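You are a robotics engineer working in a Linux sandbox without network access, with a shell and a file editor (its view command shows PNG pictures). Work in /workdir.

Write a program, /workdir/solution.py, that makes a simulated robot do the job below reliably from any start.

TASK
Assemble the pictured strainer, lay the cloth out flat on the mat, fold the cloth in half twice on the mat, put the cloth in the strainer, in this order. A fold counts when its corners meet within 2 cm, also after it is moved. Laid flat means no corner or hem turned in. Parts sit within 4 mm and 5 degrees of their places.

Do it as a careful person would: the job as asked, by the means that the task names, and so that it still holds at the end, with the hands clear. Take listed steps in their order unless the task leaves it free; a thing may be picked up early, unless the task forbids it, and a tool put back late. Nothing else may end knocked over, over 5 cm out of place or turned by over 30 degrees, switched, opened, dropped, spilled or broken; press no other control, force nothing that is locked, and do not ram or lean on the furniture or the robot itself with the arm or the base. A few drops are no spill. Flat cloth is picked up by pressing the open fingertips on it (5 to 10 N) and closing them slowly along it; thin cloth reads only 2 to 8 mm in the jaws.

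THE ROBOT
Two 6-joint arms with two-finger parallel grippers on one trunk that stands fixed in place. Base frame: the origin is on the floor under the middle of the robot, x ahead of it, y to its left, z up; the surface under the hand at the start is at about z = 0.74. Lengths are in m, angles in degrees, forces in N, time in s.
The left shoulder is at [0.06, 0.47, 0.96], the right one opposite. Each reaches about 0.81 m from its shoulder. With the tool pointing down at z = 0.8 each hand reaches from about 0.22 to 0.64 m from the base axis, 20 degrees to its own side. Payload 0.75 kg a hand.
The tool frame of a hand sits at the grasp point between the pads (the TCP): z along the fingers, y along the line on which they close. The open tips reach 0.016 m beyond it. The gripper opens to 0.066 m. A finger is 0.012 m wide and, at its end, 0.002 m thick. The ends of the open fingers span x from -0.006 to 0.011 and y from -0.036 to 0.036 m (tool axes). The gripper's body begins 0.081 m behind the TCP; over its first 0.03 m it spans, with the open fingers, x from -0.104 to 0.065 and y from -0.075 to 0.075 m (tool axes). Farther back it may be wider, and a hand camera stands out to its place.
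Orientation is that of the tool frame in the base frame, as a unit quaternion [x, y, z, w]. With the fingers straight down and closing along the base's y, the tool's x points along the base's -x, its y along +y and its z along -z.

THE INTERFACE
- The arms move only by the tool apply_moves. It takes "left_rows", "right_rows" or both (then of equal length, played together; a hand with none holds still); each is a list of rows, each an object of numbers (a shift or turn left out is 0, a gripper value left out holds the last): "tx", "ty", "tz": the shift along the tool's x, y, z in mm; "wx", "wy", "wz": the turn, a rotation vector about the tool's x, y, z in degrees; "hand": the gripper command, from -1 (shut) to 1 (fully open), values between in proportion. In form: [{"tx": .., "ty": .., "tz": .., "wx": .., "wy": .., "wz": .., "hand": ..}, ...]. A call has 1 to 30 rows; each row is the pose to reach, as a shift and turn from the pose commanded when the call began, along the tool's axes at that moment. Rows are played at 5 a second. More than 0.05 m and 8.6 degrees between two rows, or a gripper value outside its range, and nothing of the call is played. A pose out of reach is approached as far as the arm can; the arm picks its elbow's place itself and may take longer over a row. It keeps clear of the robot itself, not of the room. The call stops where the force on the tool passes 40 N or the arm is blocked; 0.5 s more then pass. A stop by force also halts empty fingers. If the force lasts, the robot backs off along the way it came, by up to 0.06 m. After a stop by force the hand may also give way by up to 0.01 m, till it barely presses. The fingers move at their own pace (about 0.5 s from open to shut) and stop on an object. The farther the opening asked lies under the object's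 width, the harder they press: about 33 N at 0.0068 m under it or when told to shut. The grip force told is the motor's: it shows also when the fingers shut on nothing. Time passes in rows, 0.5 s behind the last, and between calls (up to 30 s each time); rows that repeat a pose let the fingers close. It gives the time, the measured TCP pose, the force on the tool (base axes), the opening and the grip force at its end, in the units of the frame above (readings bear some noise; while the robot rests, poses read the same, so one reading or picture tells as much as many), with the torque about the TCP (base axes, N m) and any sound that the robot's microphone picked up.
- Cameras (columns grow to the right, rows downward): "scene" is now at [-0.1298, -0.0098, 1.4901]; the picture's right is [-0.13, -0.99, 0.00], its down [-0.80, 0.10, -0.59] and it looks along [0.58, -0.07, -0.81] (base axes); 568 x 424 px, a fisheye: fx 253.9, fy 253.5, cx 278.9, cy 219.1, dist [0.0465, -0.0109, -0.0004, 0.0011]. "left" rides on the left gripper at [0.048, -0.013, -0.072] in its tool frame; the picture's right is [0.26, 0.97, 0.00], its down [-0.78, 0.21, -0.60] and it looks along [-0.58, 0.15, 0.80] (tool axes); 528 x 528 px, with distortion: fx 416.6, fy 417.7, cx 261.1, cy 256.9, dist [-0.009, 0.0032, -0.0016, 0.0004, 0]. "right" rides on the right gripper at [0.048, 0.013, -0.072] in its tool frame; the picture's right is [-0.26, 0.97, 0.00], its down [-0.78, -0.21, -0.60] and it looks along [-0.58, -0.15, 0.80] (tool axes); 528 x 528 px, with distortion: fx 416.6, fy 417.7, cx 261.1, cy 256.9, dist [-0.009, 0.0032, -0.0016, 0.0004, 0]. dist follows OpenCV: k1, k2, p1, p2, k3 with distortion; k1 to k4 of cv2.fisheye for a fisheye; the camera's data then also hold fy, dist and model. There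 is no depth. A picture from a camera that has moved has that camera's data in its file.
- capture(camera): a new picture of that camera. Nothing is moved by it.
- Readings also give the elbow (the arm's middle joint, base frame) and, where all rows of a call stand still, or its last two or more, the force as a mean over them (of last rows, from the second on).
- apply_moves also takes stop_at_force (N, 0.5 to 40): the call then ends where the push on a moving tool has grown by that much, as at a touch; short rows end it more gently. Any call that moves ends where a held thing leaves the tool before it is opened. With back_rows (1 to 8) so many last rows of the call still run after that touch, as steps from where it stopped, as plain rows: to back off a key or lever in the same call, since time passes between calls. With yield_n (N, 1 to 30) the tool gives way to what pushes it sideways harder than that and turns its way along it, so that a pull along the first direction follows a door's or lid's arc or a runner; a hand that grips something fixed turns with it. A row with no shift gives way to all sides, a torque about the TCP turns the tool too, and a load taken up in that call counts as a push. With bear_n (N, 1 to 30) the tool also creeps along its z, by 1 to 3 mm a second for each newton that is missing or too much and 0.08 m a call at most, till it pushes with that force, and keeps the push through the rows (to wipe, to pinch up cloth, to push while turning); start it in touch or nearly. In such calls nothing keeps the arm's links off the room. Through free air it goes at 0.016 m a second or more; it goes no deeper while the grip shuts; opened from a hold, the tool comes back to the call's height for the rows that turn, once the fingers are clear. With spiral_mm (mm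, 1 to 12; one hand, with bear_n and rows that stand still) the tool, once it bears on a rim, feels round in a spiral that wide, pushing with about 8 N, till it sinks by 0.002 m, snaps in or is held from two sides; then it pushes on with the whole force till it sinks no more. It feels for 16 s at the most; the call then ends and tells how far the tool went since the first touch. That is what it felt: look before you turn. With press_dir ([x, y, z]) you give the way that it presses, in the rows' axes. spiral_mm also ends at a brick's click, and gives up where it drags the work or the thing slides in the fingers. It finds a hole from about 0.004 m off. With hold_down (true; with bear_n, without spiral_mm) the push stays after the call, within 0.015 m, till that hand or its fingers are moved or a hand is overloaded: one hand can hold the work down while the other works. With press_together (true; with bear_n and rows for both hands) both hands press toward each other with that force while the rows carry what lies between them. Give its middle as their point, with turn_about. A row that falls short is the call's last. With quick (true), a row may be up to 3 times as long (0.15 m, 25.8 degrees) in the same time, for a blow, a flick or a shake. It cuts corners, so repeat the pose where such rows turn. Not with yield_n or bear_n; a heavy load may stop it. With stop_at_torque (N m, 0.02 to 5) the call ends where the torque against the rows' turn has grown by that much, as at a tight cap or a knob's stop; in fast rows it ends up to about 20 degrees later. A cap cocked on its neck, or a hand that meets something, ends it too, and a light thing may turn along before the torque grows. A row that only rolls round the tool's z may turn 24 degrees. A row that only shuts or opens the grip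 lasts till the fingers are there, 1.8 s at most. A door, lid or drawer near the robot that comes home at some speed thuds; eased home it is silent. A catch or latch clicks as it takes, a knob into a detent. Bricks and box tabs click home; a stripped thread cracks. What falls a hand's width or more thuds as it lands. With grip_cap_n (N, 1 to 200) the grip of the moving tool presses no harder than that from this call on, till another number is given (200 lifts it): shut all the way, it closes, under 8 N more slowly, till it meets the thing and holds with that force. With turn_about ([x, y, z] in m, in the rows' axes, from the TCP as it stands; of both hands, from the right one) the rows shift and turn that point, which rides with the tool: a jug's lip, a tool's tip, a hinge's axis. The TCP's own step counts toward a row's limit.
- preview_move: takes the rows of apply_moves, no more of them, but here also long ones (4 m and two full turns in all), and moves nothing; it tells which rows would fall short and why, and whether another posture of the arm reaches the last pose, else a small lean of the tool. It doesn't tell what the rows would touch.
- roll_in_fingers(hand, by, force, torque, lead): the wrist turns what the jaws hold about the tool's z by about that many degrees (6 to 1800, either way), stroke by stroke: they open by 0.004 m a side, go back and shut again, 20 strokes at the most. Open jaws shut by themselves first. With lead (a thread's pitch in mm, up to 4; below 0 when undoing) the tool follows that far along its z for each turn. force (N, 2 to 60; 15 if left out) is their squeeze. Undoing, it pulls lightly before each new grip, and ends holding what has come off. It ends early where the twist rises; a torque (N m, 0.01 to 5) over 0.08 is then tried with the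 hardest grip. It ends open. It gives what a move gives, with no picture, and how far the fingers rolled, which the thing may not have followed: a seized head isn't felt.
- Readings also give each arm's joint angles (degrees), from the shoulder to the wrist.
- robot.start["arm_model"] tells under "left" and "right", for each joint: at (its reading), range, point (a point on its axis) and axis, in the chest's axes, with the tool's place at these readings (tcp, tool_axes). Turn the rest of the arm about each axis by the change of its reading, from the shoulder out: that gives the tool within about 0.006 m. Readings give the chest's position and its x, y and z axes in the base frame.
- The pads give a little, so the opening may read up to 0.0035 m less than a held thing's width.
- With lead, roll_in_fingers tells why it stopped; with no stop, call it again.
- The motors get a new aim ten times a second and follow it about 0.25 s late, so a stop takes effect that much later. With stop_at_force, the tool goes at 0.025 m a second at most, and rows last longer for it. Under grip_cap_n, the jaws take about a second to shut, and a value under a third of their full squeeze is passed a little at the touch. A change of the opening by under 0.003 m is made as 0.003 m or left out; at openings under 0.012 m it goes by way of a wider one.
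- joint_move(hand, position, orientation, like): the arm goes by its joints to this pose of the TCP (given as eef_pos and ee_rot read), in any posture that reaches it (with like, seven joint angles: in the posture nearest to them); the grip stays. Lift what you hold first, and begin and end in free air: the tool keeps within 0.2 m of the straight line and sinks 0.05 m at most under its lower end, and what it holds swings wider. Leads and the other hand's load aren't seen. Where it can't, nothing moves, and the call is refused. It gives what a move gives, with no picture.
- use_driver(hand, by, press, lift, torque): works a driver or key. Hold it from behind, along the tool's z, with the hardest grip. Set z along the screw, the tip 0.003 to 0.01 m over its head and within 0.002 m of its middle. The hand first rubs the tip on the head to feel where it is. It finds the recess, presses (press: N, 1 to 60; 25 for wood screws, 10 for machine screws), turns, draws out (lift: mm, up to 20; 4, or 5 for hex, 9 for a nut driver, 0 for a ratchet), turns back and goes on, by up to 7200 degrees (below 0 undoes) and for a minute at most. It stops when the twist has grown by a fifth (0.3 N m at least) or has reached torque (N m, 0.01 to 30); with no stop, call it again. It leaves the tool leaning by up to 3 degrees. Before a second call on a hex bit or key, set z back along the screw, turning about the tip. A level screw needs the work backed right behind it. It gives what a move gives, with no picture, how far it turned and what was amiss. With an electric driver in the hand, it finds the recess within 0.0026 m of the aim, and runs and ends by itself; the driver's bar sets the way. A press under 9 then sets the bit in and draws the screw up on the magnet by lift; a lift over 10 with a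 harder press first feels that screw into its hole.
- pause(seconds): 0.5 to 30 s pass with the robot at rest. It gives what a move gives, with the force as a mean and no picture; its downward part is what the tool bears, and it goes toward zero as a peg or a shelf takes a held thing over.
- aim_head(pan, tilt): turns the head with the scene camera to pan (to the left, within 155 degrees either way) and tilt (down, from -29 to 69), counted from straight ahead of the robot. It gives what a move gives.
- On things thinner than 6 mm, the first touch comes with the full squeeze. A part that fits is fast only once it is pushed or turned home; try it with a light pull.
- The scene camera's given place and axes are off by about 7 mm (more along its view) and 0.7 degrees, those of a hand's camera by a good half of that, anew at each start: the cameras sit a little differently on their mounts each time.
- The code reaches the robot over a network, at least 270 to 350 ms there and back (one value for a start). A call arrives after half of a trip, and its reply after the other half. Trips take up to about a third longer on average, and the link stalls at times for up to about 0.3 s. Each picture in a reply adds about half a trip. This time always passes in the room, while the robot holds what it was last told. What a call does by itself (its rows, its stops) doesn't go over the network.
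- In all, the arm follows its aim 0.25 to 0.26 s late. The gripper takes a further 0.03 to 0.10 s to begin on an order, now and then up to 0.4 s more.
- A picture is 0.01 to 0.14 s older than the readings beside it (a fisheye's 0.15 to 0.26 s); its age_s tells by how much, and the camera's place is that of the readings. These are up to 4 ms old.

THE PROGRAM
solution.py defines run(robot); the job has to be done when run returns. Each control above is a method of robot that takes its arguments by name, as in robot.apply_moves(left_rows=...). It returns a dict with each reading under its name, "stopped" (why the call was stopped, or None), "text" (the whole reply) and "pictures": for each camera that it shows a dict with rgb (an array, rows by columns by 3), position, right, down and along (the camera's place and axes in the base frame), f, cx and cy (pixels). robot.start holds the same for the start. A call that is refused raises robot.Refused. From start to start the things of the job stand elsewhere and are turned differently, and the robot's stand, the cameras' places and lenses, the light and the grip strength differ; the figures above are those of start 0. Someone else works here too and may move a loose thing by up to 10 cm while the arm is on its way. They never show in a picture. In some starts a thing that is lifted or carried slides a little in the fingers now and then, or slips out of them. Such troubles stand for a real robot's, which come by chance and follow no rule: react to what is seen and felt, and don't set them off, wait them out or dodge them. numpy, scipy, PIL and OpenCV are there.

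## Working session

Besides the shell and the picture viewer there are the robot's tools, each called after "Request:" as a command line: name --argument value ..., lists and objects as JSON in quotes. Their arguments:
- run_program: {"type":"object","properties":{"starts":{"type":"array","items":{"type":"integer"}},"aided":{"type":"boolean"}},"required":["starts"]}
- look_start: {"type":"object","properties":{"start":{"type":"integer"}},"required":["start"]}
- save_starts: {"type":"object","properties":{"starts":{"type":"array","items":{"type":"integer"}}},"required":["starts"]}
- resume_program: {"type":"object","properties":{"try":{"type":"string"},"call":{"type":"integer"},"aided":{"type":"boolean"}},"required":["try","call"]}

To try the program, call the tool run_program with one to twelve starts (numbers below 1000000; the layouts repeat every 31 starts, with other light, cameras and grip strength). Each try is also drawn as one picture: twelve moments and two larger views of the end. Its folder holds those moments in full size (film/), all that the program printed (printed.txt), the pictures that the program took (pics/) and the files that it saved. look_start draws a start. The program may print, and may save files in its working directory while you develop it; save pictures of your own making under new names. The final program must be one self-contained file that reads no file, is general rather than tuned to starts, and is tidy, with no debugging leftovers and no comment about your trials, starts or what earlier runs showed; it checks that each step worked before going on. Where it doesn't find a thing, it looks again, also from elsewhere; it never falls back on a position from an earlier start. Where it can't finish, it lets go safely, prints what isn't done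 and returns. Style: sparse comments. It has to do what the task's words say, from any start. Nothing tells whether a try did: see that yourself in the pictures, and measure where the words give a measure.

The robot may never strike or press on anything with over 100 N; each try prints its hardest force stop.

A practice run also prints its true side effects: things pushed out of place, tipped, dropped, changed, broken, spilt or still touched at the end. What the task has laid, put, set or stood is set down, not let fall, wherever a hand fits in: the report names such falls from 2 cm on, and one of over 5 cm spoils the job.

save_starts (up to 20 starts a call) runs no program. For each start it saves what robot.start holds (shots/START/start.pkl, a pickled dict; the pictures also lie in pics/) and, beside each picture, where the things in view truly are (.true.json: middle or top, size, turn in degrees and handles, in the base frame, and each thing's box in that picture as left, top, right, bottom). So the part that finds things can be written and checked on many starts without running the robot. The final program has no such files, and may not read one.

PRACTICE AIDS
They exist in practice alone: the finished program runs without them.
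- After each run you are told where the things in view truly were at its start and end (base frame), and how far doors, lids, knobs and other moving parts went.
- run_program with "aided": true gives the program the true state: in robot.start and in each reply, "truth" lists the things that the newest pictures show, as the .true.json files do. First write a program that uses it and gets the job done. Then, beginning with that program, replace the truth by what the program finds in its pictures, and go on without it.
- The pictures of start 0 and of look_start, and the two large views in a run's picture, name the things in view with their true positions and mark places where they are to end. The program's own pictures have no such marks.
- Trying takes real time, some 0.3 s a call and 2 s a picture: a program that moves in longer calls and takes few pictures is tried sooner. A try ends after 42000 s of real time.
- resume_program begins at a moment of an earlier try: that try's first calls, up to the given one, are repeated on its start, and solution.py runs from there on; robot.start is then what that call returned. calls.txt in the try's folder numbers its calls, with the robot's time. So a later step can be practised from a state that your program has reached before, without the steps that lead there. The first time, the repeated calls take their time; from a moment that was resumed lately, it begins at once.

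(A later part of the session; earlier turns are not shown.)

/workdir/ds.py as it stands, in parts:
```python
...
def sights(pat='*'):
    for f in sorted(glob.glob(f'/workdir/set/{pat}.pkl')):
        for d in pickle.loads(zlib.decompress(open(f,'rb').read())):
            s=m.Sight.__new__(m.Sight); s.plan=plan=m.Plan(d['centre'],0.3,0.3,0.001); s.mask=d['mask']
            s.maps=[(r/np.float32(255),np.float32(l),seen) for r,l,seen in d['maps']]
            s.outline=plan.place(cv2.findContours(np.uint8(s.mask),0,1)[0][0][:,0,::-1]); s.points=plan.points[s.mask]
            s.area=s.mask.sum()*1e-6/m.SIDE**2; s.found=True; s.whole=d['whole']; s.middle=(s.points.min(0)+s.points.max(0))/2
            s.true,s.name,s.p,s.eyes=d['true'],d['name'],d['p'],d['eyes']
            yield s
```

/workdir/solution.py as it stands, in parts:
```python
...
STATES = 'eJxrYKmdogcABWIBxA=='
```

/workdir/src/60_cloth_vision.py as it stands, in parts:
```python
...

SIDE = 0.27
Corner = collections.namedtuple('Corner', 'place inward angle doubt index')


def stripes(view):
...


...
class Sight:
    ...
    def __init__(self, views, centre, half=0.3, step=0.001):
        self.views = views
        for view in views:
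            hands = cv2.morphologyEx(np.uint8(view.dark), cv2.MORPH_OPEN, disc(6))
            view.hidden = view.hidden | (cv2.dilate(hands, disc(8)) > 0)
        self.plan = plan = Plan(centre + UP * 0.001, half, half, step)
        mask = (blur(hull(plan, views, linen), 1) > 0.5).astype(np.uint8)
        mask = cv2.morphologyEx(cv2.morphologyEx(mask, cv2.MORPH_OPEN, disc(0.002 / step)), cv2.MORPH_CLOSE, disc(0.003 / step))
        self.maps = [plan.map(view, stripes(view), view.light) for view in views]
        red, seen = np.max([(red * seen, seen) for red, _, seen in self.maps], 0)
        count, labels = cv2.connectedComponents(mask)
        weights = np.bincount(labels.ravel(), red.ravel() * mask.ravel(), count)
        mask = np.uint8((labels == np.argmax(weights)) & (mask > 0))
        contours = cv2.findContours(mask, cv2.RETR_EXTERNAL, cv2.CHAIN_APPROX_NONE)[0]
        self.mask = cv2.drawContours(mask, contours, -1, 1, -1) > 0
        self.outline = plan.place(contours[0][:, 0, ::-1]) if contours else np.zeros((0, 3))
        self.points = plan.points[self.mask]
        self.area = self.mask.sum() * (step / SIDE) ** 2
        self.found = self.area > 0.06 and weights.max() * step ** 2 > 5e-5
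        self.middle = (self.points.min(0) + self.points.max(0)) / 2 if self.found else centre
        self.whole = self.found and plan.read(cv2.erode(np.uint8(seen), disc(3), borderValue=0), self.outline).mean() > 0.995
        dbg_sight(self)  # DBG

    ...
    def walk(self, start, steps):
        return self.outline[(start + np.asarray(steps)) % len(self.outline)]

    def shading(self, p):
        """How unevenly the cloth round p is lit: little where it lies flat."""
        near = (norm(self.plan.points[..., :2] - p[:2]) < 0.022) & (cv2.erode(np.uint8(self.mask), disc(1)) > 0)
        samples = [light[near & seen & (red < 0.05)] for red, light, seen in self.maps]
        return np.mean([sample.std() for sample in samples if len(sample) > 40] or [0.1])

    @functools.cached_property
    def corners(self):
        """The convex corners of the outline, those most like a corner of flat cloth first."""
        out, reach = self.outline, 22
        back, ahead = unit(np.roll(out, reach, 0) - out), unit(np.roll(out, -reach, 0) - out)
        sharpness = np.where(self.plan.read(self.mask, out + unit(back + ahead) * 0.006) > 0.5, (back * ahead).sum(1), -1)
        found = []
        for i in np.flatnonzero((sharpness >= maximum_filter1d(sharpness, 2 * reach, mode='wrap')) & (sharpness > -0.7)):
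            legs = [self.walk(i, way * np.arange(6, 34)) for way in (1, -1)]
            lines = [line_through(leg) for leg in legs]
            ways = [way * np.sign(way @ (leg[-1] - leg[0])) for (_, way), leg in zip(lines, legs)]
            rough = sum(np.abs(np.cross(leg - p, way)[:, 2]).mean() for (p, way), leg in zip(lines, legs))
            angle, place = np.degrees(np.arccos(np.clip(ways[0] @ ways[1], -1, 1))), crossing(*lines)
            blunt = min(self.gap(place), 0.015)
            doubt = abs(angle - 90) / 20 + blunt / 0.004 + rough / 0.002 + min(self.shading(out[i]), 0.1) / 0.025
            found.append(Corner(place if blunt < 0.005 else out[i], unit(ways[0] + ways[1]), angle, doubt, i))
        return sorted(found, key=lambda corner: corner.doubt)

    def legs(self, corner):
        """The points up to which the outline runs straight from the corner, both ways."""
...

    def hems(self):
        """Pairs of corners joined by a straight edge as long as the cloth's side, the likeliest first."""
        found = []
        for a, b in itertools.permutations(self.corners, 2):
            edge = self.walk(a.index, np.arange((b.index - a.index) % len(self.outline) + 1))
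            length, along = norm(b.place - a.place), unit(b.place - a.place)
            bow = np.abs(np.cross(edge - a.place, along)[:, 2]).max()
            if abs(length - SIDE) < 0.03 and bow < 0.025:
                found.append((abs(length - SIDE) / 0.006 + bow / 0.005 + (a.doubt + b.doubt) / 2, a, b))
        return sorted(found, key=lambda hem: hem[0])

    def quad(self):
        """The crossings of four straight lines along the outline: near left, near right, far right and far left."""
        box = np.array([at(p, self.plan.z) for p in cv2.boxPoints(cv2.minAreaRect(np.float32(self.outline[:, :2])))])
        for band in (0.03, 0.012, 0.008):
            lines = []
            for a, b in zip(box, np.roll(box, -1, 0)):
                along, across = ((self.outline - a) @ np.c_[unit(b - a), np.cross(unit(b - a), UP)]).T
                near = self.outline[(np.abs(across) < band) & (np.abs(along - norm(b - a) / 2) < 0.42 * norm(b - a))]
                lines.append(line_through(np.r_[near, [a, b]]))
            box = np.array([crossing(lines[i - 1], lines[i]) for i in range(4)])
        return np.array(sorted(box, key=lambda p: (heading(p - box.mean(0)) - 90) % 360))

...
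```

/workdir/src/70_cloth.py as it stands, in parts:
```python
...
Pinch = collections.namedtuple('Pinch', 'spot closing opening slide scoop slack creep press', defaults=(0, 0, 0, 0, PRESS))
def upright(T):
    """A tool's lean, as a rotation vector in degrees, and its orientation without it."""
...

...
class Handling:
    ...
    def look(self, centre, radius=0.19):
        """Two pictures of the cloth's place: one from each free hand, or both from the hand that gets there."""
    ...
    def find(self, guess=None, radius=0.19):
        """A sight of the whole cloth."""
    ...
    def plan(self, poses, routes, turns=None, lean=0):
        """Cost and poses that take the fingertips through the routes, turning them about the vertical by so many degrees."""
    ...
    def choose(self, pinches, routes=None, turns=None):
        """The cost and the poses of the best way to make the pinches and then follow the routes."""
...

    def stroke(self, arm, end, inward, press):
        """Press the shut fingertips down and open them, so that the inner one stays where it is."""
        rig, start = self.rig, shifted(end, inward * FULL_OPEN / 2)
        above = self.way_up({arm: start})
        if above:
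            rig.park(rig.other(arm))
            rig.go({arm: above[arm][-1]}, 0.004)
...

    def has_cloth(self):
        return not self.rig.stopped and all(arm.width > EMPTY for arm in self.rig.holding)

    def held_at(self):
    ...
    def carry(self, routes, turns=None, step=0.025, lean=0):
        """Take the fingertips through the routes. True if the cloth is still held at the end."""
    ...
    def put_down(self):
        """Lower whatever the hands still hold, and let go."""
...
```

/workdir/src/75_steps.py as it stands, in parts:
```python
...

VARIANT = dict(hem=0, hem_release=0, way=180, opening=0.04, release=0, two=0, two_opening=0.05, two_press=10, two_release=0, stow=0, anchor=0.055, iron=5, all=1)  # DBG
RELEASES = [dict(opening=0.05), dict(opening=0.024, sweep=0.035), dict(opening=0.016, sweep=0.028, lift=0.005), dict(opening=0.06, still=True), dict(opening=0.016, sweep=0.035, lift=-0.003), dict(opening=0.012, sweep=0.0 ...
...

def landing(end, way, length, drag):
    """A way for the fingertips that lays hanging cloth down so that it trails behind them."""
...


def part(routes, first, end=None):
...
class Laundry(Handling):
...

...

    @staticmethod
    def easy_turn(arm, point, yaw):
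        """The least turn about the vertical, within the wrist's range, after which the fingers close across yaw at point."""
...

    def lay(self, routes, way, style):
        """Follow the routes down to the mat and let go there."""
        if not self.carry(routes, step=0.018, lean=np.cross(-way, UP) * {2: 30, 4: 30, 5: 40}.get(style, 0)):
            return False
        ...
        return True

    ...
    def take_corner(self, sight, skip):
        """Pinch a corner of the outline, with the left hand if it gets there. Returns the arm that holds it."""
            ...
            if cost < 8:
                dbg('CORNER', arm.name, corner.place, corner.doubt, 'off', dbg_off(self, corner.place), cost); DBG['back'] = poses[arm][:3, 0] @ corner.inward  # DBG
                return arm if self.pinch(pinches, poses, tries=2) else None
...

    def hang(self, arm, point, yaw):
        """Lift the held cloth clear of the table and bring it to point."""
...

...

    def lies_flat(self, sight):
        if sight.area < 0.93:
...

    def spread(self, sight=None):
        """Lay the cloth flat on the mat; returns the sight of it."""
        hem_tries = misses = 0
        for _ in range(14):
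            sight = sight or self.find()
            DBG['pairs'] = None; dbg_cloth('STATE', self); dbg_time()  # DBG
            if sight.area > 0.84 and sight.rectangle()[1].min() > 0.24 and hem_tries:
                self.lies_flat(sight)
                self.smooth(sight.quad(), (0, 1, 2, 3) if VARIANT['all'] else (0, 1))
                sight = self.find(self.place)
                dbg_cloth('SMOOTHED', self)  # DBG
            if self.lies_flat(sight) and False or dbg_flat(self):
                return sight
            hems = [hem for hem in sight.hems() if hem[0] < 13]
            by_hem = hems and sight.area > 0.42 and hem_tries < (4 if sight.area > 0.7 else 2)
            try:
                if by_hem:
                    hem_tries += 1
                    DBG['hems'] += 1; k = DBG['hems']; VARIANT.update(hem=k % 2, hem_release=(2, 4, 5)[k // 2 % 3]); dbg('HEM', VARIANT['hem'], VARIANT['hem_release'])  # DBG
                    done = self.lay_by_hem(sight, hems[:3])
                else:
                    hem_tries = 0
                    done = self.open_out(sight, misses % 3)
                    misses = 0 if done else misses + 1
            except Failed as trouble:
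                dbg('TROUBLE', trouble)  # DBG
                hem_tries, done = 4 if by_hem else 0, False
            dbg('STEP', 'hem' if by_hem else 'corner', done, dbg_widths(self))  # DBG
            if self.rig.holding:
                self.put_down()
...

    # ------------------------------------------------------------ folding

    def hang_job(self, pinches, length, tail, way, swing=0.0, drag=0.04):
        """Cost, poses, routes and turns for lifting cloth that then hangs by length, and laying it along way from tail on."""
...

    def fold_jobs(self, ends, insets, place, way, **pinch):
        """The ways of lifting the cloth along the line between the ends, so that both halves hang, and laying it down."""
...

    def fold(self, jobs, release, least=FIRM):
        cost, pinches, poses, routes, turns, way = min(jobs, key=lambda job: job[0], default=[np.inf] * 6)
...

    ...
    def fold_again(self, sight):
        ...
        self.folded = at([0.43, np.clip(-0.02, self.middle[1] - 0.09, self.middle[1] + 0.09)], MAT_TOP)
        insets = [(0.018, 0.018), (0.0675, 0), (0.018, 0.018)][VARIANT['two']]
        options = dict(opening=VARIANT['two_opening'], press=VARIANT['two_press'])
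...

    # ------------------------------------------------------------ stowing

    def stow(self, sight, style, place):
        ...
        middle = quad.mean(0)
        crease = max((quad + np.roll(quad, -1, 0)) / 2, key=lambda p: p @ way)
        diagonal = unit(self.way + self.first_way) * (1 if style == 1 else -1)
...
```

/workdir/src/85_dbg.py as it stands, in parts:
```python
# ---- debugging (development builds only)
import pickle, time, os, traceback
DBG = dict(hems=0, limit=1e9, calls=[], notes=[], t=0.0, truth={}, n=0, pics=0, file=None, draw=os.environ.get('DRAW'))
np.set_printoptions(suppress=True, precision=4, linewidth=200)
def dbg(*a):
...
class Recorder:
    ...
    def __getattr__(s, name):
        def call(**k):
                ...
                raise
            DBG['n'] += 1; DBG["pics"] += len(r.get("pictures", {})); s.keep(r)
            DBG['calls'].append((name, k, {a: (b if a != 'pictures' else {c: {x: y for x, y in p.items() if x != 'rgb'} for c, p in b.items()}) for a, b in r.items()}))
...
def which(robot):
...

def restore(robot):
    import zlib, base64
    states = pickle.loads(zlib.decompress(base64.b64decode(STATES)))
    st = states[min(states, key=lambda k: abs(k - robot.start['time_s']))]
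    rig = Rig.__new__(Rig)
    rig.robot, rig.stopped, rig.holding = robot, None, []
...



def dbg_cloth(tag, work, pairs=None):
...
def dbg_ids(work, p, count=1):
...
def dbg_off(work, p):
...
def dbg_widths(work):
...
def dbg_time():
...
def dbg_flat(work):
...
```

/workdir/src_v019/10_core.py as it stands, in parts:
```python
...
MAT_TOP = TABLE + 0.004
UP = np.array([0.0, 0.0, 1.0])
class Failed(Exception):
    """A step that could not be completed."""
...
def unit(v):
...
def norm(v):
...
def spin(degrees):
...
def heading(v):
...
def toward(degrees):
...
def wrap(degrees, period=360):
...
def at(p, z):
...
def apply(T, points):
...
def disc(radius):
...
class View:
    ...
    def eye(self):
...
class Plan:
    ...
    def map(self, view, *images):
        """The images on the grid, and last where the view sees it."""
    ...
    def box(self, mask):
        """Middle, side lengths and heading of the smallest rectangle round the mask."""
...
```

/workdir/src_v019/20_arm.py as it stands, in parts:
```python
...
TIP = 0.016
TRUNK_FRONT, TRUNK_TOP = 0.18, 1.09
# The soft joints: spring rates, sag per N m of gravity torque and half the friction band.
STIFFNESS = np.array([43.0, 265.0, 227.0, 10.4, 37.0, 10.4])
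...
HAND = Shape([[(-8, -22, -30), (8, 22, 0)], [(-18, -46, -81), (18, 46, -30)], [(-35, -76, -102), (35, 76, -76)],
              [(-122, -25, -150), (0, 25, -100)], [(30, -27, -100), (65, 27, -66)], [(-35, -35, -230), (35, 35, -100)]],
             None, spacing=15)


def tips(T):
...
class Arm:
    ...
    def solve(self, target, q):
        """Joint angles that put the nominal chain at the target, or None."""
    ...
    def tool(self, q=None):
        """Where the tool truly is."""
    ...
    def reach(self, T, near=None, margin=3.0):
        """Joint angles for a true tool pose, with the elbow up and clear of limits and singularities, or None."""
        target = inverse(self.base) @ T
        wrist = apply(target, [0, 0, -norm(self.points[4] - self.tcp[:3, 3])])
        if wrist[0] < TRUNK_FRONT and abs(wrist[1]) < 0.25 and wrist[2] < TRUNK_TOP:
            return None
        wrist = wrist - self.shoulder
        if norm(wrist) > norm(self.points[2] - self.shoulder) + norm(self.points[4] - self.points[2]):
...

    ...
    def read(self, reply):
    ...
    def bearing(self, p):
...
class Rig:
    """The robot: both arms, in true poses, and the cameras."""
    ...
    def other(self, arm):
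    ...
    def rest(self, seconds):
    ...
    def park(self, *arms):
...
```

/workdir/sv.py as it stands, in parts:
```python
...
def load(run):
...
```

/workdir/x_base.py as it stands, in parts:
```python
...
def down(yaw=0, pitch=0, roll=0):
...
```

View /workdir/v/a.png

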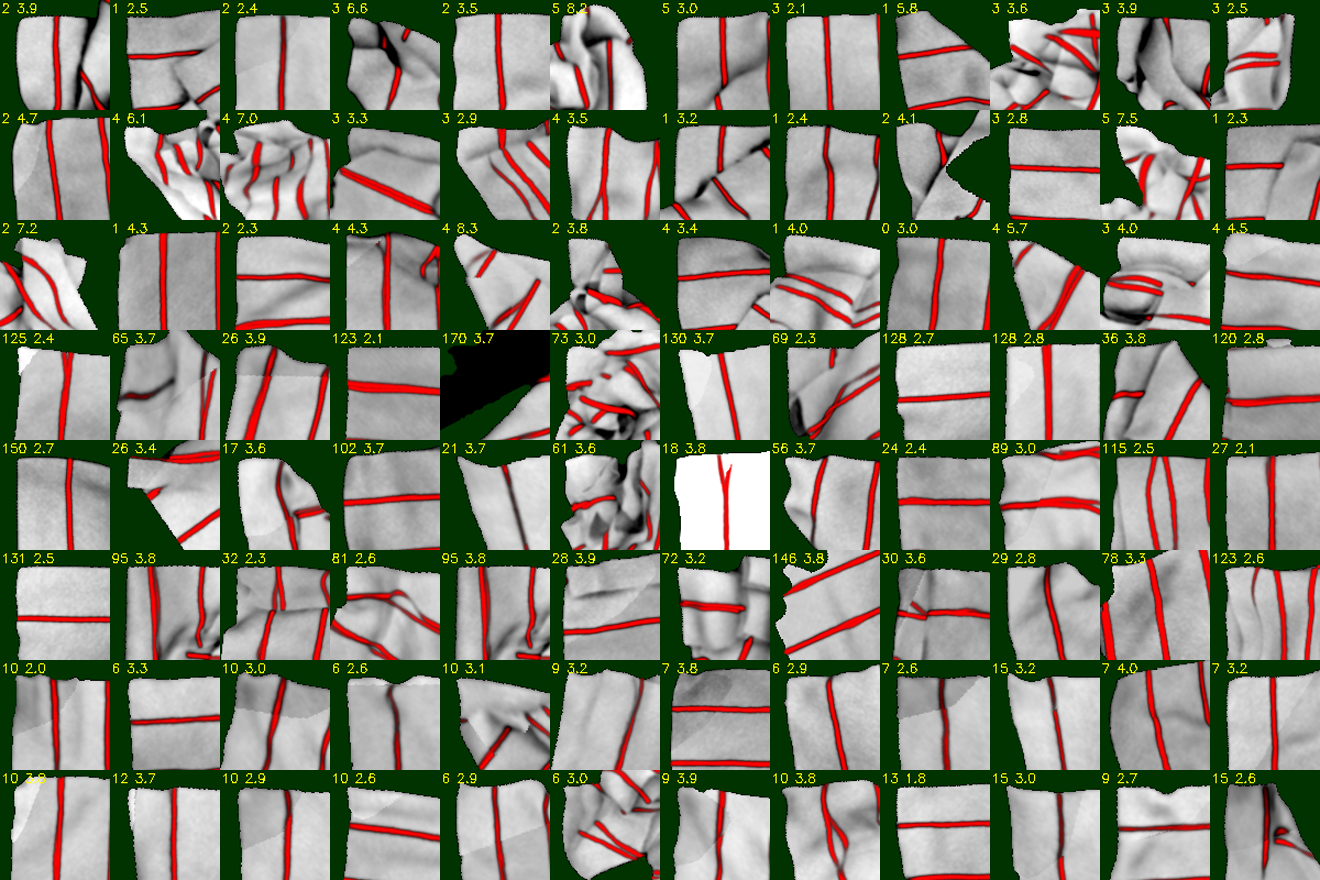

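```bash
cd /workdir && cat > an24.py <<'E'
import pickle,numpy as np,cv2
from scipy.ndimage import map_coordinates as mc
rows,P=pickle.load(open('set/corners.dat','rb')); G=lambda k:np.array([r[k] for r in rows])
off,D,area=G('off'),G('doubt'),G('area')
def stripe(red):
    best=[]
    for r in (red,red.T):
        t=np.arange(6,34,2.)
        sc=max(mc(r,[15+t,15+o+(t-6)*k],order=1).mean()-abs(o-35)/40-abs(k)*0.7 for o in range(25,46,2) for k in (-.3,-.2,-.1,0,.1,.2,.3))
        best.append((sc,r[18:55,18:37].mean()))
    return max(best,key=lambda b:b[0]-3*b[1])
S=np.array([stripe(p[...,1]/255) for p in P])
strip=np.array([(r['off']>0.11)&(r['off']<0.14)&(r['doubt']<4) for r in rows])
pos=off<0.012; neg=(off>0.02)&~strip; k=pos|neg
F=dict(angle=np.abs(G('angle')-90)/20,blunt=np.minimum(G('blunt'),.015)/.004,shade=np.minimum(G('shade'),.1)/.025,stripe=np.maximum(S[:,0],0),zone=np.minimum(S[:,1],.1)*10)
F['rough']=D-F['angle']-F['blunt']-F['shade']; F['sharp']=np.maximum(90-G('angle'),0)/20
def fit(names,y=pos):
    X=np.c_[np.ones(len(D)),np.array([F[n] for n in names]).T]; w=np.zeros(X.shape[1])
    for _ in range(20):
        p=1/(1+np.exp(-X[k]@w)); w+=np.linalg.solve(X[k].T@(X[k]*(p*(1-p))[:,None])+.1*np.eye(len(w)),X[k].T@(y[k]-p)-.1*w)
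    z=X@w; o=np.argsort(-z[k]); yy=y[k][o]
    print(dict(zip(['1']+names,w.round(2).tolist())),'prec@',[(n,yy[:n].mean().round(2)) for n in (200,300,400,500,700)],'of',yy.sum()); return z
fit(['angle','blunt','shade','rough']); fit(['angle','blunt','shade','rough','sharp']); z=fit(['angle','blunt','shade','rough','sharp','stripe','zone'])
fit(['angle','stripe','zone'])
for lo,hi in zip([-9,-2,-1,0,1,2,3],[-2,-1,0,1,2,3,9]):
    q=(z>=lo)&(z<hi)&~strip; print(lo,hi,q.sum(),(off[q]<.006).mean().round(2),(off[q]<.012).mean().round(2),(off[q]<.02).mean().round(2),(G('second')[q]<.03).mean().round(2))
E
python3 an24.py
```

```text
{'1': 2.14, 'angle': -0.52, 'blunt': 0.22, 'shade': -0.89, 'rough': 0.43} prec@ [(200, np.float64(0.83)), (300, np.float64(0.83)), (400, np.float64(0.79)), (500, np.float64(0.77)), (700, np.float64(0.71))] of 923
{'1': 2.58, 'angle': -0.87, 'blunt': -0.24, 'shade': -0.82, 'rough': -0.07, 'sharp': 1.13} prec@ [(200, np.float64(0.85)), (300, np.float64(0.83)), (400, np.float64(0.82)), (500, np.float64(0.8)), (700, np.float64(0.75))] of 923
{'1': 1.16, 'angle': -0.69, 'blunt': -0.07, 'shade': -0.59, 'rough': 0.06, 'sharp': 1.06, 'stripe': 1.83, 'zone': -1.45} prec@ [(200, np.float64(0.88)), (300, np.float64(0.85)), (400, np.float64(0.84)), (500, np.float64(0.84)), (700, np.float64(0.78))] of 923
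{'1': -0.43, 'angle': -0.29, 'stripe': 1.79, 'zone': -1.94} prec@ [(200, np.float64(0.88)), (300, np.float64(0.86)), (400, np.float64(0.8)), (500, np.float64(0.79)), (700, np.float64(0.69))] of 923
-9 -2 680 0.04 0.09 0.19 0.06
-2 -1 548 0.05 0.12 0.2 0.04
-1 0 531 0.16 0.31 0.42 0.05
0 1 514 0.38 0.55 0.7 0.04
1 2 374 0.61 0.78 0.84 0.05
2 3 66 0.74 0.85 0.88 0.05
3 9 0 nan nan nan nan/workdir/an24.py:26: RuntimeWarning: Mean of empty slice.
  q=(z>=lo)&(z<hi)&~strip; print(lo,hi,q.sum(),(off[q]<.006).mean().round(2),(off[q]<.012).mean().round(2),(off[q]<.02).mean().round(2),(G('second')[q]<.03).mean().round(2))
numpy/_core/_methods.py:144: RuntimeWarning: invalid value encountered in scalar divide
  ret = ret.dtype.type(ret / rcount)
```

```bash
cd /workdir && grep -h -A14 "FOLD1" runs/019_start6/dbg.txt | cut -c1-230 | head -24; for s in 0 4 10 11; do grep -h "FOLD1\|FOLD2" runs/019_start$s/dbg.txt | cut -c1-200; done
```

```text
[656 1176s p120] FOLD1 open 0.49 gaps [([3, -5, -9], 4), ([-6, 2, -7], 1)] most 276 [[449, 110, 8], [443, 112, 1], [446, -164, 4], [442, -159, 13]]
[656 1176s p120] shape True 0.5255 [276. 143. 276. 131.] 0.01
[656 1176s p120] fold plan 7.3789 [('right', array([ 0.4357, -0.0708]), 0), ('left', array([ 0.3352, -0.068 ]), 0)] -91.5727
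[662 1194s p120] pressed [('right', array([ 1.4,  1. ,  0.4,  0. , -0.5,  0.1]), [0.4, 1.0, 9.2], array([-1. ,  0. ,  0.3]), 15), ('left', array([ 1.1, -1.7,  0.4, -0.5, -0.1, -0. ]), [1.2, -3.1, 9.5], array([ 1. , -0. ,  0.2]), 1
[663 1202s p120] pinched [('right', 0.0051, array([0.9, 1.1, 0.8])), ('left', 0.005, array([2.2, 0.2, 1.3]))] [66, 66]
[663 1202s p120] gathered open 0.38 gaps [([4, 208, -4], 1), ([15, 201, -6], 7)] most 208 [[455, 77, 7], [448, 81, 1], [445, -127, 5], [440, -124, 13]]
[668 1211s p122] lifted open 0.08 gaps [([-3, 12, 6], 20), ([16, 38, 9], 23)] most 42 [[450, 143, 23], [444, 133, 20], [447, 121, 14], [434, 105, 14]]
[668 1211s p122] [4.1, 5.0] [array([0.4298, 0.0833, 0.8669]), array([0.3337, 0.0861, 0.8644])]
[670 1217s p123] laid open 0.22 gaps [([-6, 9, 0], 1), ([1, 23, 5], 6)] most 23 [[443, 95, 6], [442, 92, 1], [448, 83, 1], [443, 72, 1]]
[670 1217s p123] [('right', 4, array([-1.2,  0.7, -0.4])), ('left', 24, array([7.6, 0.1, 8.7]))] [4.1, 5.0]
[671 1219s p123] opened open 0.25 gaps [([-6, 11, 0], 2), ([0, 27, 6], 7)] most 27 [[450, 85, 7], [452, 79, 2], [458, 68, 2], [451, 58, 1]]
[677 1234s p125] FOLD2 open 0.26 gaps [([-5, 11, 0], 2), ([0, 26, 6], 7)] most 26 [[452, 82, 7], [454, 77, 2], [459, 66, 2], [452, 56, 1]]
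[677 1234s p125] shape True 0.274 [146. 140. 134. 142.] 0.0092
[677 1234s p125] stow 0 [ 0.38  -0.02   0.744]
[677 1234s p125] fold plan 0.797 [('right', array([ 0.3741, -0.0767]), 0)] -91.5727
[568 1113s p109] FOLD1 open 0.51 gaps [([15, 28, -2], 8), ([-3, 34, -23], 1)] most 286 [[442, 119, 1], [451, -139, 8], [436, -167, 10], [445, 85, 24]]
[589 1165s p114] FOLD2 open 0.25 gaps [([11, 16, 10], 11), ([-7, -4, 30], 37)] most 44 [[448, 115, 11], [449, 84, 7], [437, 99, 1], [442, 80, 37]]
[377 684s p74] FOLD1 open 0.5 gaps [([11, -28, -24], 3), ([4, -6, -9], 14)] most 274 [[441, -155, 3], [436, 113, 14], [432, 119, 23], [430, -127, 27]]
[400 735s p81] FOLD2 open 0.27 gaps [([17, 34, 18], 19), ([5, 0, 10], 12)] most 42 [[448, -43, 2], [453, -43, 12], [450, -33, 19], [433, -67, 1]]
[599 954s p106] FOLD1 open 0.93 gaps [([-263, -15, 4], 5), ([-237, -15, 1], 4)] most 373 [[536, 128, 3], [299, 113, 4], [297, -159, 5], [560, -144, 1]]
[673 1136s p119] FOLD1 open 0.51 gaps [([25, -11, -14], 1), ([-3, -4, -8], 3)] most 278 [[459, 101, 1], [434, 112, 15], [417, -162, 11], [414, -166, 3]]
[696 1203s p124] FOLD2 open 0.29 gaps [([49, -3, 13], 14), ([74, -25, 1], 2)] most 81 [[471, -31, 2], [441, -16, 14], [392, -13, 1], [397, -6, 1]]
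```

```bash
cd /workdir && cp -r src src_v020 && python3 - <<'E'
import re
def sub(f,a,b,n=1):
    s=open(f).read(); assert a in s,(f,a); open(f,'w').write(s.replace(a,b,n))
f='src/20_arm.py'
sub(f,"TRUNK_FRONT, TRUNK_TOP = 0.18, 1.09\n","")
sub(f,"""             None, spacing=15)
""","""             None, spacing=15)
HAND_CORNERS = np.array([corner for box in HAND.boxes for corner in itertools.product(*box.T)])
""")
sub(f,"""        if wrist[0] < TRUNK_FRONT and abs(wrist[1]) < 0.25 and wrist[2] < TRUNK_TOP:
            return None
""","""        if (np.abs(wrist) < [0.18, 0.25, 1.09]).all() or (np.abs(apply(target, HAND_CORNERS)) < [0.162, 0.19, 0.97]).all(1).any():
            return None
""")
sub(f,"with the elbow up and clear of limits and singularities, or None","elbow up and clear of the trunk, limits and singularities, or None")

f='src/60_cloth_vision.py'
sub(f,"""        self.maps = [plan.map(view, stripes(view), view.light) for view in views]
        red, seen = np.max([(red * seen, seen) for red, _, seen in self.maps], 0)
""","""        self.maps = [plan.map(view, stripes(view), view.light) for view in views]
        self.red, seen = np.max([(red * seen, seen) for red, _, seen in self.maps], 0)
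""")
sub(f,"red.ravel() * mask.ravel()","self.red.ravel() * mask.ravel()")
sub(f,"""        self.whole = self.found and plan.read(cv2.erode(np.uint8(seen), disc(3), borderValue=0), self.outline).mean() > 0.995
""","""        self.seen = cv2.erode(np.uint8(seen), disc(3), borderValue=0)
        self.whole = self.found and plan.read(self.seen, self.outline).mean() > 0.995
""")
sub(f,"""    @functools.cached_property
""","""    def unlike_corner(self, place, inward):
        \"\"\"How poorly the stripes near place match those of the cloth's corners, which have one beside either hem.\"\"\"
        along = np.arange(0.006, 0.034, 0.002)[:, None]
        misfits = []
        for u, v in itertools.permutations([spin(45) @ inward, spin(-45) @ inward]):
            stripe = max(self.plan.read(self.red, place + u * along + v * (gap + slope * (along - 0.006))).mean()
                         - abs(gap - STRIPE) / 0.04 - 0.7 * abs(slope)
                         for gap in STRIPE + np.linspace(-0.01, 0.01, 11) for slope in np.linspace(-0.3, 0.3, 7))
            margin = self.plan.read(self.red, place + u * along + v * np.arange(0.003, 0.022, 0.002)[:, None, None]).mean()
            misfits.append(1.8 * (1 - max(stripe, 0)) + 15 * min(margin, 0.1))
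        return min(misfits)

    @functools.cached_property
""")
sub(f,"SIDE = 0.27\n","SIDE = 0.27\nSTRIPE = 0.035\n")
sub(f,"""            rough = sum(np.abs(np.cross(leg - p, way)[:, 2]).mean() for (p, way), leg in zip(lines, legs))
""","")
sub(f,"""            blunt = min(self.gap(place), 0.015)
            doubt = abs(angle - 90) / 20 + blunt / 0.004 + rough / 0.002 + min(self.shading(out[i]), 0.1) / 0.025
            found.append(Corner(place if blunt < 0.005 else out[i], unit(ways[0] + ways[1]), angle, doubt, i))
""","""            blunt, inward = min(self.gap(place), 0.015), unit(ways[0] + ways[1])
            place = place if blunt < 0.005 else out[i]
            doubt = (max(angle - 90, 0) / 29 + blunt / 0.03 + min(self.shading(out[i]), 0.1) / 0.042 + self.unlike_corner(place, inward)
                     + 3 * (self.plan.read(self.seen, place[None])[0] < 0.5))
            found.append(Corner(place, inward, angle, doubt, i))
""")
s=open(f).read()
a=s.index("    def hems(self):"); b=s.index("    def quad(self):")
s=s[:a]+'''    def off_hem(self, a, b):
        """How far the outline between two corners is from being a straight edge as long as the cloth's side."""
        count = wrap(b.index - a.index, len(self.outline))
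        edge = self.walk(a.index, np.arange(abs(count) + 1, dtype=int) * int(np.sign(count)))
        bow = np.abs(np.cross(edge - a.place, unit(b.place - a.place))[:, 2]).max()
        return abs(norm(b.place - a.place) - SIDE) + bow

    def pairs(self):
        """Pairs of corners that may be neighbouring corners of the cloth, with their doubts, the likeliest first."""
        found = [(a.doubt + b.doubt + min(self.off_hem(a, b) / 0.02, 2), a, b) for a, b in itertools.combinations(self.corners, 2)
                 if 0.14 < norm(a.place - b.place) < SIDE + 0.025]
        return sorted(found, key=lambda pair: pair[0])

'''+s[b:]
open(f,'w').write(s)

f='src/70_cloth.py'
s=open(f).read()
a=s.index("    def stroke(self"); b=s.index("    def has_cloth")
open(f,'w').write(s[:a]+s[b:])
E
sed -i 's/s.true,s.name/s.red,seen=np.max([(r*sn,sn) for r,l,sn in s.maps],0); s.seen=cv2.erode(np.uint8(seen),m.disc(3)); s.true,s.name/' ds.py
python3 build.py exp/e6.py && cat > an25.py <<'E'
import ds,numpy as np,pickle
m=ds.m; R=[]
for s in ds.sights('01[89]*'):
    if s.true[:,2].max()>0.79 or not s.whole: continue
    for k,(d,a,b) in enumerate(s.pairs()[:1]):
        ia,ib=[np.argmin(m.norm(s.true[:,:2]-c.place[:2])) for c in(a,b)]
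        off=max(m.norm(s.true[i,:2]-c.place[:2]) for i,c in((ia,a),(ib,b)))
        R.append((d,off,(ia-ib)%2,s.area,s.off_hem(a,b),s.name,s.p))
for lo,hi in zip([0,3,4,5,6,7,8,9],[3,4,5,6,7,8,9,20]):
  for small in (1,0):
    q=[r for r in R if lo<=r[0]<hi and (r[3]<0.7)==small]; print(lo,hi,'small' if small else 'big  ',len(q),'adjacent',sum(r[1]<0.02 and r[2] for r in q),'diag',sum(r[1]<0.02 and not r[2] for r in q),'near',sum(0.02<=r[1]<0.04 for r in q),end='   |  ' if small else '\n')
E
time python3 an25.py
```

```text
0 3 small 3 adjacent 1 diag 0 near 0   |  0 3 big   2 adjacent 2 diag 0 near 0
3 4 small 6 adjacent 4 diag 0 near 0   |  3 4 big   11 adjacent 11 diag 0 near 0
4 5 small 20 adjacent 11 diag 2 near 1   |  4 5 big   23 adjacent 21 diag 0 near 1
5 6 small 27 adjacent 14 diag 7 near 1   |  5 6 big   14 adjacent 9 diag 0 near 3
6 7 small 38 adjacent 17 diag 4 near 7   |  6 7 big   8 adjacent 8 diag 0 near 0
7 8 small 35 adjacent 11 diag 4 near 7   |  7 8 big   7 adjacent 1 diag 0 near 1
8 9 small 31 adjacent 11 diag 3 near 5   |  8 9 big   2 adjacent 0 diag 0 near 1
9 20 small 50 adjacent 8 diag 2 near 5   |  9 20 big   4 adjacent 0 diag 0 near 2
real	0m25.138s
user	0m24.527s
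sys	0m0.760s
```

```bash
cd /workdir && python3 - <<'E'
f='src/75_steps.py'
s=open(f).read()
a=s.index("VARIANT = dict("); b=s.index("def landing(")
s=s[:a]+'''VARIANT = dict(hem=0, hem_release=2, drag=0.04, opening=0.04, release=2, two=0, two_opening=0.05, two_press=8, two_release=2, bias=0.008)  # DBG
RELEASES = [dict(opening=0.05), dict(opening=0.024, sweep=0.035), dict(opening=0.016, sweep=0.028, lift=0.005), dict(opening=0.06, still=True), dict(opening=0.016, sweep=0.035, lift=-0.003), dict(opening=0.016, sweep=0.028, lift=0.005), dict(opening=0.04)]  # DBG
# Where the fingertips meet, along the hem and inward from a corner, and their opening (mm).
STYLES = [(14, 11, 32), (14, 16, 40)]


'''+s[b:]
a=s.index("    @staticmethod\n    def easy_turn"); b=s.index("    def lay(self")
s=s[:a]+s[b:]
s=s.replace("{2: 30, 4: 30, 5: 40}.get(style, 0)","{2: 30, 4: 30, 5: 42, 6: 42}.get(style, 0)")
a=s.index("    def hang(self"); b=s.index("    def lies_flat")
s=s[:a]+'''    def hang(self, arm, point, roll):
        """Lift the held cloth clear of the table and bring it to point, with the wrist at that angle."""
        T = arm.tool(arm.goal)
        here, inward = tips(T), unit(at(point - tips(T), 0))
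        swing = arm.bearing(point) + roll - arm.bearing(here) - wrap(heading(-upright(T)[1][:, 0]) - arm.bearing(here))
        self.rig.park(self.rig.other(arm))
        return self.carry({arm: [here + inward * 0.03 + UP * 0.11, at(here + inward * 0.11, 1.09), point]}, {arm: np.array([0, 0.6, 1]) * swing})

    def second_pinches(self, sight, held):
        """Costs and pinches for the right hand: on a corner next to the held one, or on a hem by the farthest."""
        farthest = norm(sight.outline - held).max()
        for corner in sight.corners:
            distance = norm(corner.place - held)
            if distance > max(farthest - 0.015, SIDE):
                for hem in sight.legs(corner):
                    length = min(norm(hem - corner.place), 0.11)
                    spot = corner.place + unit(hem - corner.place) * max(length - 0.02, 0.02)
                    inward = sight.inward(spot, 0.015)
                    yield (corner.doubt + abs(corner.angle - 90) / 30 + 3 - 30 * length,
                           Pinch(spot + inward * 0.011, heading(inward), 0.032, slack=30, creep=0.006))
            elif distance > 0.19:
                yield 2 * corner.doubt - 1, self.corner_pinch(corner, unit(held - corner.place))[0]

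    def trail(self):
        """The left hand draws the hanging cloth down along the mat. Returns the right hand's pinch on it."""
        rig, start = self.rig, np.array([0.42, min(self.middle[1], -0.01), 1.13])
        end = at(start + [0, 0.36, 0], MAT_TOP + 0.02)
        for roll, limit in ((-30, 4), (60, 5), (15, np.inf)):
            if not self.hang(rig.left, start, roll):
                return None
            rig.rest(1)
            if not self.carry({rig.left: [start + [0, 0.02, -0.04], end]}, step=0.02):
                return None
            sight = self.look(end - [0.02, 0.26, 0], 0.17)
            dbg_cloth('kite', self)  # DBG
            for cost, pinch in sorted(self.second_pinches(sight, end), key=lambda option: option[0]) if sight.found else []:
                dbg('tip', cost, pinch.spot[:2], 'off', dbg_off(self, pinch.spot), norm(pinch.spot - end))  # DBG
                poses = cost < limit and self.choose({rig.right: pinch})[1]
                if poses:
                    return {rig.right: pinch}, poses
                if cost > limit:
                    break
        return None

    def open_out(self, sight, skip):
        """Hang the cloth from a corner, take it with the other hand as well, and lay it out."""
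        rig, arm = self.rig, self.take_corner(sight, skip)
        if arm is rig.right:
            if self.hang(arm, np.array([0.36, self.middle[1] - 0.06, 1.1]), 0):
                self.carry({arm: [at([0.34, 0.13], MAT_TOP + 0.02)]}, step=0.02)
            return False
        second = arm and self.trail()
        if not second or not self.pinch(*second, tries=2):
            return False
        points = self.held_at()
        width = norm(points[rig.left] - points[rig.right]) - 0.01
        return self.through({arm: p + UP * 0.05 for arm, p in points.items()}) and self.lay_out(self.stretch(width), 0.02)

    def line(self, middle, width):
        return {arm: middle + [0, arm.side * width / 2, 0] for arm in self.rig.arms}

    def through(self, *stages, step=0.025):
        return self.carry({arm: [stage[arm] for stage in stages] for arm in stages[0]}, step=step)

    def stretch(self, width):
        """Part the hands over the mat till the cloth holds them back; returns how far apart they may be, or None if it is lost."""
        rig, high = self.rig, at([0.48, self.place[1]], 1.01)
        for wanted in np.arange(width, 0.4, 0.02):
            if not self.through(self.line(high, wanted), step=0.025):
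                return None
            width = tips(rig.left.tool())[1] - tips(rig.right.tool())[1]
            dbg('stretching', wanted, width, dbg_widths(self))  # DBG
            if width < wanted - 0.014:
                break
        dbg('stretched', 0.0, width, dbg_widths(self)); dbg_cloth('taut', self)  # DBG
        return width - 0.005

    def laying_path(self, width, gathered):
        length = min(SIDE - gathered, SIDE ** 2 / (width + 0.025))
        return landing(self.place + [gathered - SIDE / 2, 0, 0.008], toward(180), length, VARIANT['drag'])

    def lay_out(self, width, gathered):
        """Lay the cloth that hangs between the hands down toward the robot."""
        if width is None:
            return False
        path = [self.line(p, width) for p in self.laying_path(width, gathered)]
        if not self.through({arm: p + UP * 0.03 for arm, p in path[0].items()}):
            return False
        self.rig.rest(0.8)
        dbg_cloth('curtain', self); dbg(dbg_widths(self))  # DBG
        return self.lay({arm: [stage[arm] for stage in path] for arm in self.rig.arms}, toward(180), VARIANT['hem_release'])

    @staticmethod
    def corner_pinch(corner, along, straight=False):
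        """A pinch across that hem of the corner which runs most nearly along the given way; also the hem's direction."""
        inset, depth, opening = np.array(STYLES[VARIANT['hem']]) / 1000
        side = np.sign(np.cross(along, corner.inward)[2]) or 1
        hem = along if straight else spin(-45 * side) @ corner.inward
        inward = spin(90 * side) @ hem
        return Pinch(corner.place + hem * inset + inward * depth, heading(inward), opening, slack=45, creep=0.006), hem

    def pair_job(self, sight, a, b):
        """Pinches at the corners a (left hand) and b, and the way from there to the mat."""
        rig, along, straight = self.rig, unit(b.place - a.place), sight.off_hem(a, b) < 0.04
        inset, depth, opening = np.array(STYLES[VARIANT['hem']]) / 1000
        (left, left_hem), (right, right_hem) = self.corner_pinch(a, along, straight), self.corner_pinch(b, -along, straight)
        pinches, middle, apart = {rig.left: left, rig.right: right}, (left.spot + right.spot) / 2, left.spot - right.spot
        swing, width = wrap(90 - heading(apart)), np.clip(norm(b.place - a.place), 0.262, 0.272) - 2 * inset + 0.003
        path = self.laying_path(width, depth + opening / 2)
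        inward = unit(sight.points.mean(0) - middle)
        lifts = [middle + inward * 0.01 + UP * 0.04, at(middle + inward * 0.04, 0.87), at(middle * 0.6 + path[0] * 0.4, 0.96),
                 at(middle * 0.3 + path[0] * 0.7, 1.02)]
        shares = np.array([0, 0, 0.5] + [1] * (len(path) + 1))
        slack = max(min(norm(apart), width) - 0.017, 0.15)
        widths = [norm(apart) - 0.004] + [slack] * 3 + [width] * len(path)
        routes = {arm: [p + spin(swing * s) @ unit(apart) * arm.side * w / 2 for p, s, w in zip(lifts + path, shares, widths)] for arm in rig.arms}
        turns = {arm: (swing + wrap(heading(-apart) - heading(hem))) * shares for arm, hem in zip(rig.arms, (left_hem, -right_hem))}
        cost, poses = self.choose(pinches, routes, turns)
        same_side = (spin(swing) @ inward)[0] > 0
        return cost + abs(swing) / 60 + 8 * same_side * sight.area, pinches, poses, routes, turns, width if straight else None, slack

    def lay_by_corners(self, sight, pairs):
        """Lift the cloth by two corners and lay it on the mat."""
        best = np.inf,
        for doubt, a, b in pairs:
            for pair in ((a, b), (b, a)):
                if doubt + 1 < best[0] and pair[0].place[1] > pair[1].place[1] - 0.08:
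                    job = self.pair_job(sight, *pair)
                    dbg('hem', doubt, job[0], [dbg_off(self, c.place) for c in pair], [dbg_ids(self, c.place)[0] for c in pair], job[5] is not None)  # DBG
                    best = min(best, (doubt + job[0] / 3,) + job[1:], key=lambda b: b[0])
        if best[0] == np.inf:
            raise Failed('no two corners of the cloth are in reach')
        _, pinches, poses, routes, turns, width, slack = best
        if not (self.pinch(pinches, poses) and self.carry(part(routes, 0, 1)) and self.carry(part(routes, 1, 4), part(turns, 1, 4))):
            return False
        _, depth, opening = np.array(STYLES[VARIANT['hem']]) / 1000
        return self.lay_out(width or self.stretch(slack + 0.01), depth + opening / 2)

'''+s[b:]
a=s.index("    def spread(self"); b=s.index("    # ------------------------------------------------------------ folding")
s=s[:a]+'''    def spread(self, sight=None):
        """Lay the cloth flat on the mat; returns the sight of it."""
        pair_tries = misses = 0
        for _ in range(14):
            sight = sight or self.find()
            DBG['pairs'] = None; dbg_cloth('STATE', self); dbg_time()  # DBG
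            if self.lies_flat(sight) and False or dbg_flat(self):
                return sight
            pairs = [pair for pair in sight.pairs() if pair[0] < (9 if sight.area > 0.7 else 7)][:3]
            by_pair = pairs and sight.area > 0.33 and abs(sight.middle[1]) < 0.25 and pair_tries < (6 if sight.area > 0.7 else 2)
            try:
                if by_pair:
                    pair_tries += 1
                    DBG['hems'] += 1; VARIANT.update(hem=DBG['hems'] // 2 % 2); dbg('HEM', VARIANT['hem'], VARIANT['hem_release'])  # DBG
                    done = self.lay_by_corners(sight, pairs)
                else:
                    pair_tries = 0
                    done = self.open_out(sight, misses % 3)
                    misses = 0 if done else misses + 1
            except Failed as trouble:
                dbg('TROUBLE', trouble)  # DBG
                pair_tries, done = 6 if by_pair else 0, False
            dbg('STEP', 'hem' if by_pair else 'corner', done, dbg_widths(self))  # DBG
            if self.rig.holding:
                self.put_down()
            sight = self.find(self.place if done else sight.middle)
        raise Failed('the cloth could not be laid flat')

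'''+s[b:]
s=s.replace("; DBG['back'] = poses[arm][:3, 0] @ corner.inward","")
a=s.index("    def fold_jobs(self"); b=s.index("    def fold(self")
s=s[:a]+'''    def fold_jobs(self, ends, insets, place, way, bias=0.0, arms=None, **pinch):
        """The ways of lifting the cloth along the line between the ends, so that both halves hang, and laying it down.
        The half that lands on top is pushed out by the bend, and so is taken shorter by the bias."""
        along = unit(ends[1] - ends[0])
        spots = [ends[0] + along * insets[0], ends[1] - along * insets[1]][:1 + (insets[1] > 0)]
        for arms in itertools.permutations(arms or self.rig.arms, len(spots)):
            if len(spots) == 1 or (spots[0] - spots[1])[1] * arms[0].side > -0.04:
                swing = wrap(heading(way) + 90 - heading(along), 180)
                for swing in [swing] + [swing - 180 * np.sign(swing)] * bool(abs(swing) > 60):
                    pinches = {arm: Pinch(spot - spin(-swing) @ way * bias, heading(along) + 90, **pinch) for arm, spot in zip(arms, spots)}
                    offset = spin(swing) @ (np.mean(spots, 0) - np.mean(ends, 0))
                    yield self.hang_job(pinches, SIDE / 2 - pinch['opening'] / 2, place + offset - way * SIDE / 4, way, swing)

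'''+s[b:]
a=s.index("        insets = [(0.018"); b=s.index("    # ------------------------------------------------------------ stowing")
s=s[:a]+'''        insets = [(0.018, 0.018), (norm(ends[1] - ends[0]) / 2, 0)][VARIANT['two']]
        self.way = toward(-90)
        jobs = self.fold_jobs(ends, insets, self.folded, self.way, VARIANT['bias'], [self.rig.right] * VARIANT['two'],
                              opening=VARIANT['two_opening'], press=VARIANT['two_press'])
        return self.fold(jobs, VARIANT['two_release'], 0.003)

'''+s[b:]
a=s.index("        crease = max((quad + np.roll(quad, -1, 0)) / 2")
s=s[:a]+'''        closing = [way, self.first_way, unit(way - self.first_way), unit(way + self.first_way)][style]
        arm_way = closing * np.sign(closing @ [-1, -0.1, 0])
        pinch, length = Pinch(middle, heading(closing), 0.066, press=10), 0.036 if style < 2 else 0.06
        dbg('stow', style, place)  # DBG
        return self.fold([self.hang_job({arm: pinch}, length, place - arm_way * length, arm_way, drag=0.001 - length)], 3, 0.005)
'''
open(f,'w').write(s)

f='src/85_dbg.py'
s=open(f).read()
s=s.replace("import pickle, time, os, traceback\n","import pickle, time, os, traceback, gc, ctypes\nLIBC = ctypes.CDLL(None); LIBC.mallopt(-3, 131072); LIBC.mallopt(-1, 131072); LIBC.mallopt(-8, 1)\n")
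s=s.replace("""            DBG['n'] += 1; DBG["pics"]""","""            if name == 'capture':
                gc.collect(); LIBC.malloc_trim(0)
            DBG['n'] += 1; DBG["pics"]""")
a=s.index("def restore(robot):"); b=s.index("    rig = Rig.__new__(Rig)")
s=s[:a]+'''def restore(robot):
    import zlib, base64
    states = pickle.loads(zlib.decompress(base64.b64decode(STATES)))
    st = states[min(states, key=lambda k: abs(k - robot.start['time_s']))] if robot.start['time_s'] else states[-1 - which(robot)]
'''+s[b:]
open(f,'w').write(s)
E
python3 - <<'E'
import pickle,glob,numpy as np
for s in range(13):
    try: st=pickle.load(open(f'/workdir/state/{s}.pkl','rb')); print(s,st[0],list(st[1]),st[1]['mat'][:3,3].round(3),list(st[1]['truth']))
    except Exception as e: print(s,e)
E
cat /workdir/snap.py
```

```text
0 [Errno 2] No such file or directory: '/workdir/state/0.pkl'
1 (np.float64(-0.1199), np.float64(0.0001), np.float64(1.5032)) ['arms', 'scene', 'mat', 'sieve', 'truth', 'start'] [0.457 0.1   0.744] ['cloth', 'strain sieve', 'mat', 'strainer', 'bearer rail', 'stoneware dish', 'leaflet', 'dried quince jar', 'rosehip jar']
2 (np.float64(-0.1141), np.float64(-0.0001), np.float64(1.4975)) ['arms', 'scene', 'mat', 'sieve', 'truth', 'start'] [0.458 0.053 0.744] ['cloth', 'leaflet', 'strain sieve', 'mat', 'strainer', 'stoneware dish', 'bearer rail', 'dried quince jar', 'rosehip jar']
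3 (np.float64(-0.1198), np.float64(0.0001), np.float64(1.5033)) ['arms', 'scene', 'mat', 'sieve', 'truth', 'start'] [ 0.462 -0.051  0.744] ['cloth', 'strain sieve', 'mat', 'strainer', 'bearer rail', 'stoneware dish', 'leaflet', 'dried quince jar', 'rosehip jar']
4 (np.float64(-0.1199), np.float64(0.0), np.float64(1.5033)) ['arms', 'scene', 'mat', 'sieve', 'truth', 'start'] [0.45  0.045 0.744] ['cloth', 'leaflet', 'strain sieve', 'mat', 'strainer', 'stoneware dish', 'bearer rail', 'dried quince jar', 'rosehip jar']
5 [Errno 2] No such file or directory: '/workdir/state/5.pkl'
6 (np.float64(-0.1199), np.float64(-0.0001), np.float64(1.5034)) ['arms', 'scene', 'mat', 'sieve', 'truth', 'start'] [ 0.46  -0.042  0.744] ['cloth', 'strain sieve', 'mat', 'strainer', 'stoneware dish', 'bearer rail', 'leaflet', 'dried quince jar', 'rosehip jar']
7 (np.float64(-0.12), np.float64(0.0001), np.float64(1.5031)) ['arms', 'scene', 'mat', 'sieve', 'truth', 'start'] [ 0.45  -0.053  0.744] ['cloth', 'strain sieve', 'mat', 'strainer', 'stoneware dish', 'bearer rail', 'leaflet', 'dried quince jar', 'rosehip jar']
8 (np.float64(-0.1199), np.float64(0.0001), np.float64(1.5034)) ['arms', 'scene', 'mat', 'sieve', 'truth', 'start'] [ 0.45  -0.048  0.744] ['cloth', 'strain sieve', 'mat', 'strainer', 'stoneware dish', 'bearer rail', 'leaflet', 'dried quince jar', 'rosehip jar']
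9 (np.float64(-0.1165), np.float64(0.0002), np.float64(1.5001)) ['arms', 'scene', 'mat', 'sieve', 'truth', 'start'] [0.46  0.005 0.744] ['cloth', 'strain sieve', 'mat', 'strainer', 'bearer rail', 'stoneware dish', 'leaflet', 'dried quince jar', 'rosehip jar']
10 [Errno 2] No such file or directory: '/workdir/state/10.pkl'
11 (np.float64(-0.12), np.float64(0.0001), np.float64(1.5031)) ['arms', 'scene', 'mat', 'sieve', 'truth', 'start'] [0.45  0.053 0.744] ['cloth', 'strain sieve', 'mat', 'strainer', 'stoneware dish', 'bearer rail', 'leaflet', 'dried quince jar', 'rosehip jar']
12 [Errno 2] No such file or directory: '/workdir/state/12.pkl'
"""snap.py RUN...: stores the calibration of a try in state/ for resumed experiments"""
import sys,pickle,os,numpy as np,replay
os.environ['DBGLOG']='/dev/null'
for run in sys.argv[1:]:
    m=replay.module(f'/workdir/runs/{run}/solution.py'); fake=replay.Fake('/workdir/runs/'+run)
    rig=m.Rig(m.Recorder(fake)); mat=m.calibrate(rig); sieve=m.assemble(rig,mat)
    key=tuple([c for c in fake.calls if not isinstance(c[2],str) and 'scene' in c[2]['pictures']][-1][2]['pictures']['scene']['position'])
    st=dict(arms={a.name:a.__dict__ for a in rig.arms},scene=(rig.scene_error,rig.scene_balance),mat=mat,sieve=sieve,truth=m.DBG['truth'],start=int(run.split('start')[1]))
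    pickle.dump((key,st),open(f"state/{st['start']}.pkl",'wb')); print(run,key,fake.i)
```

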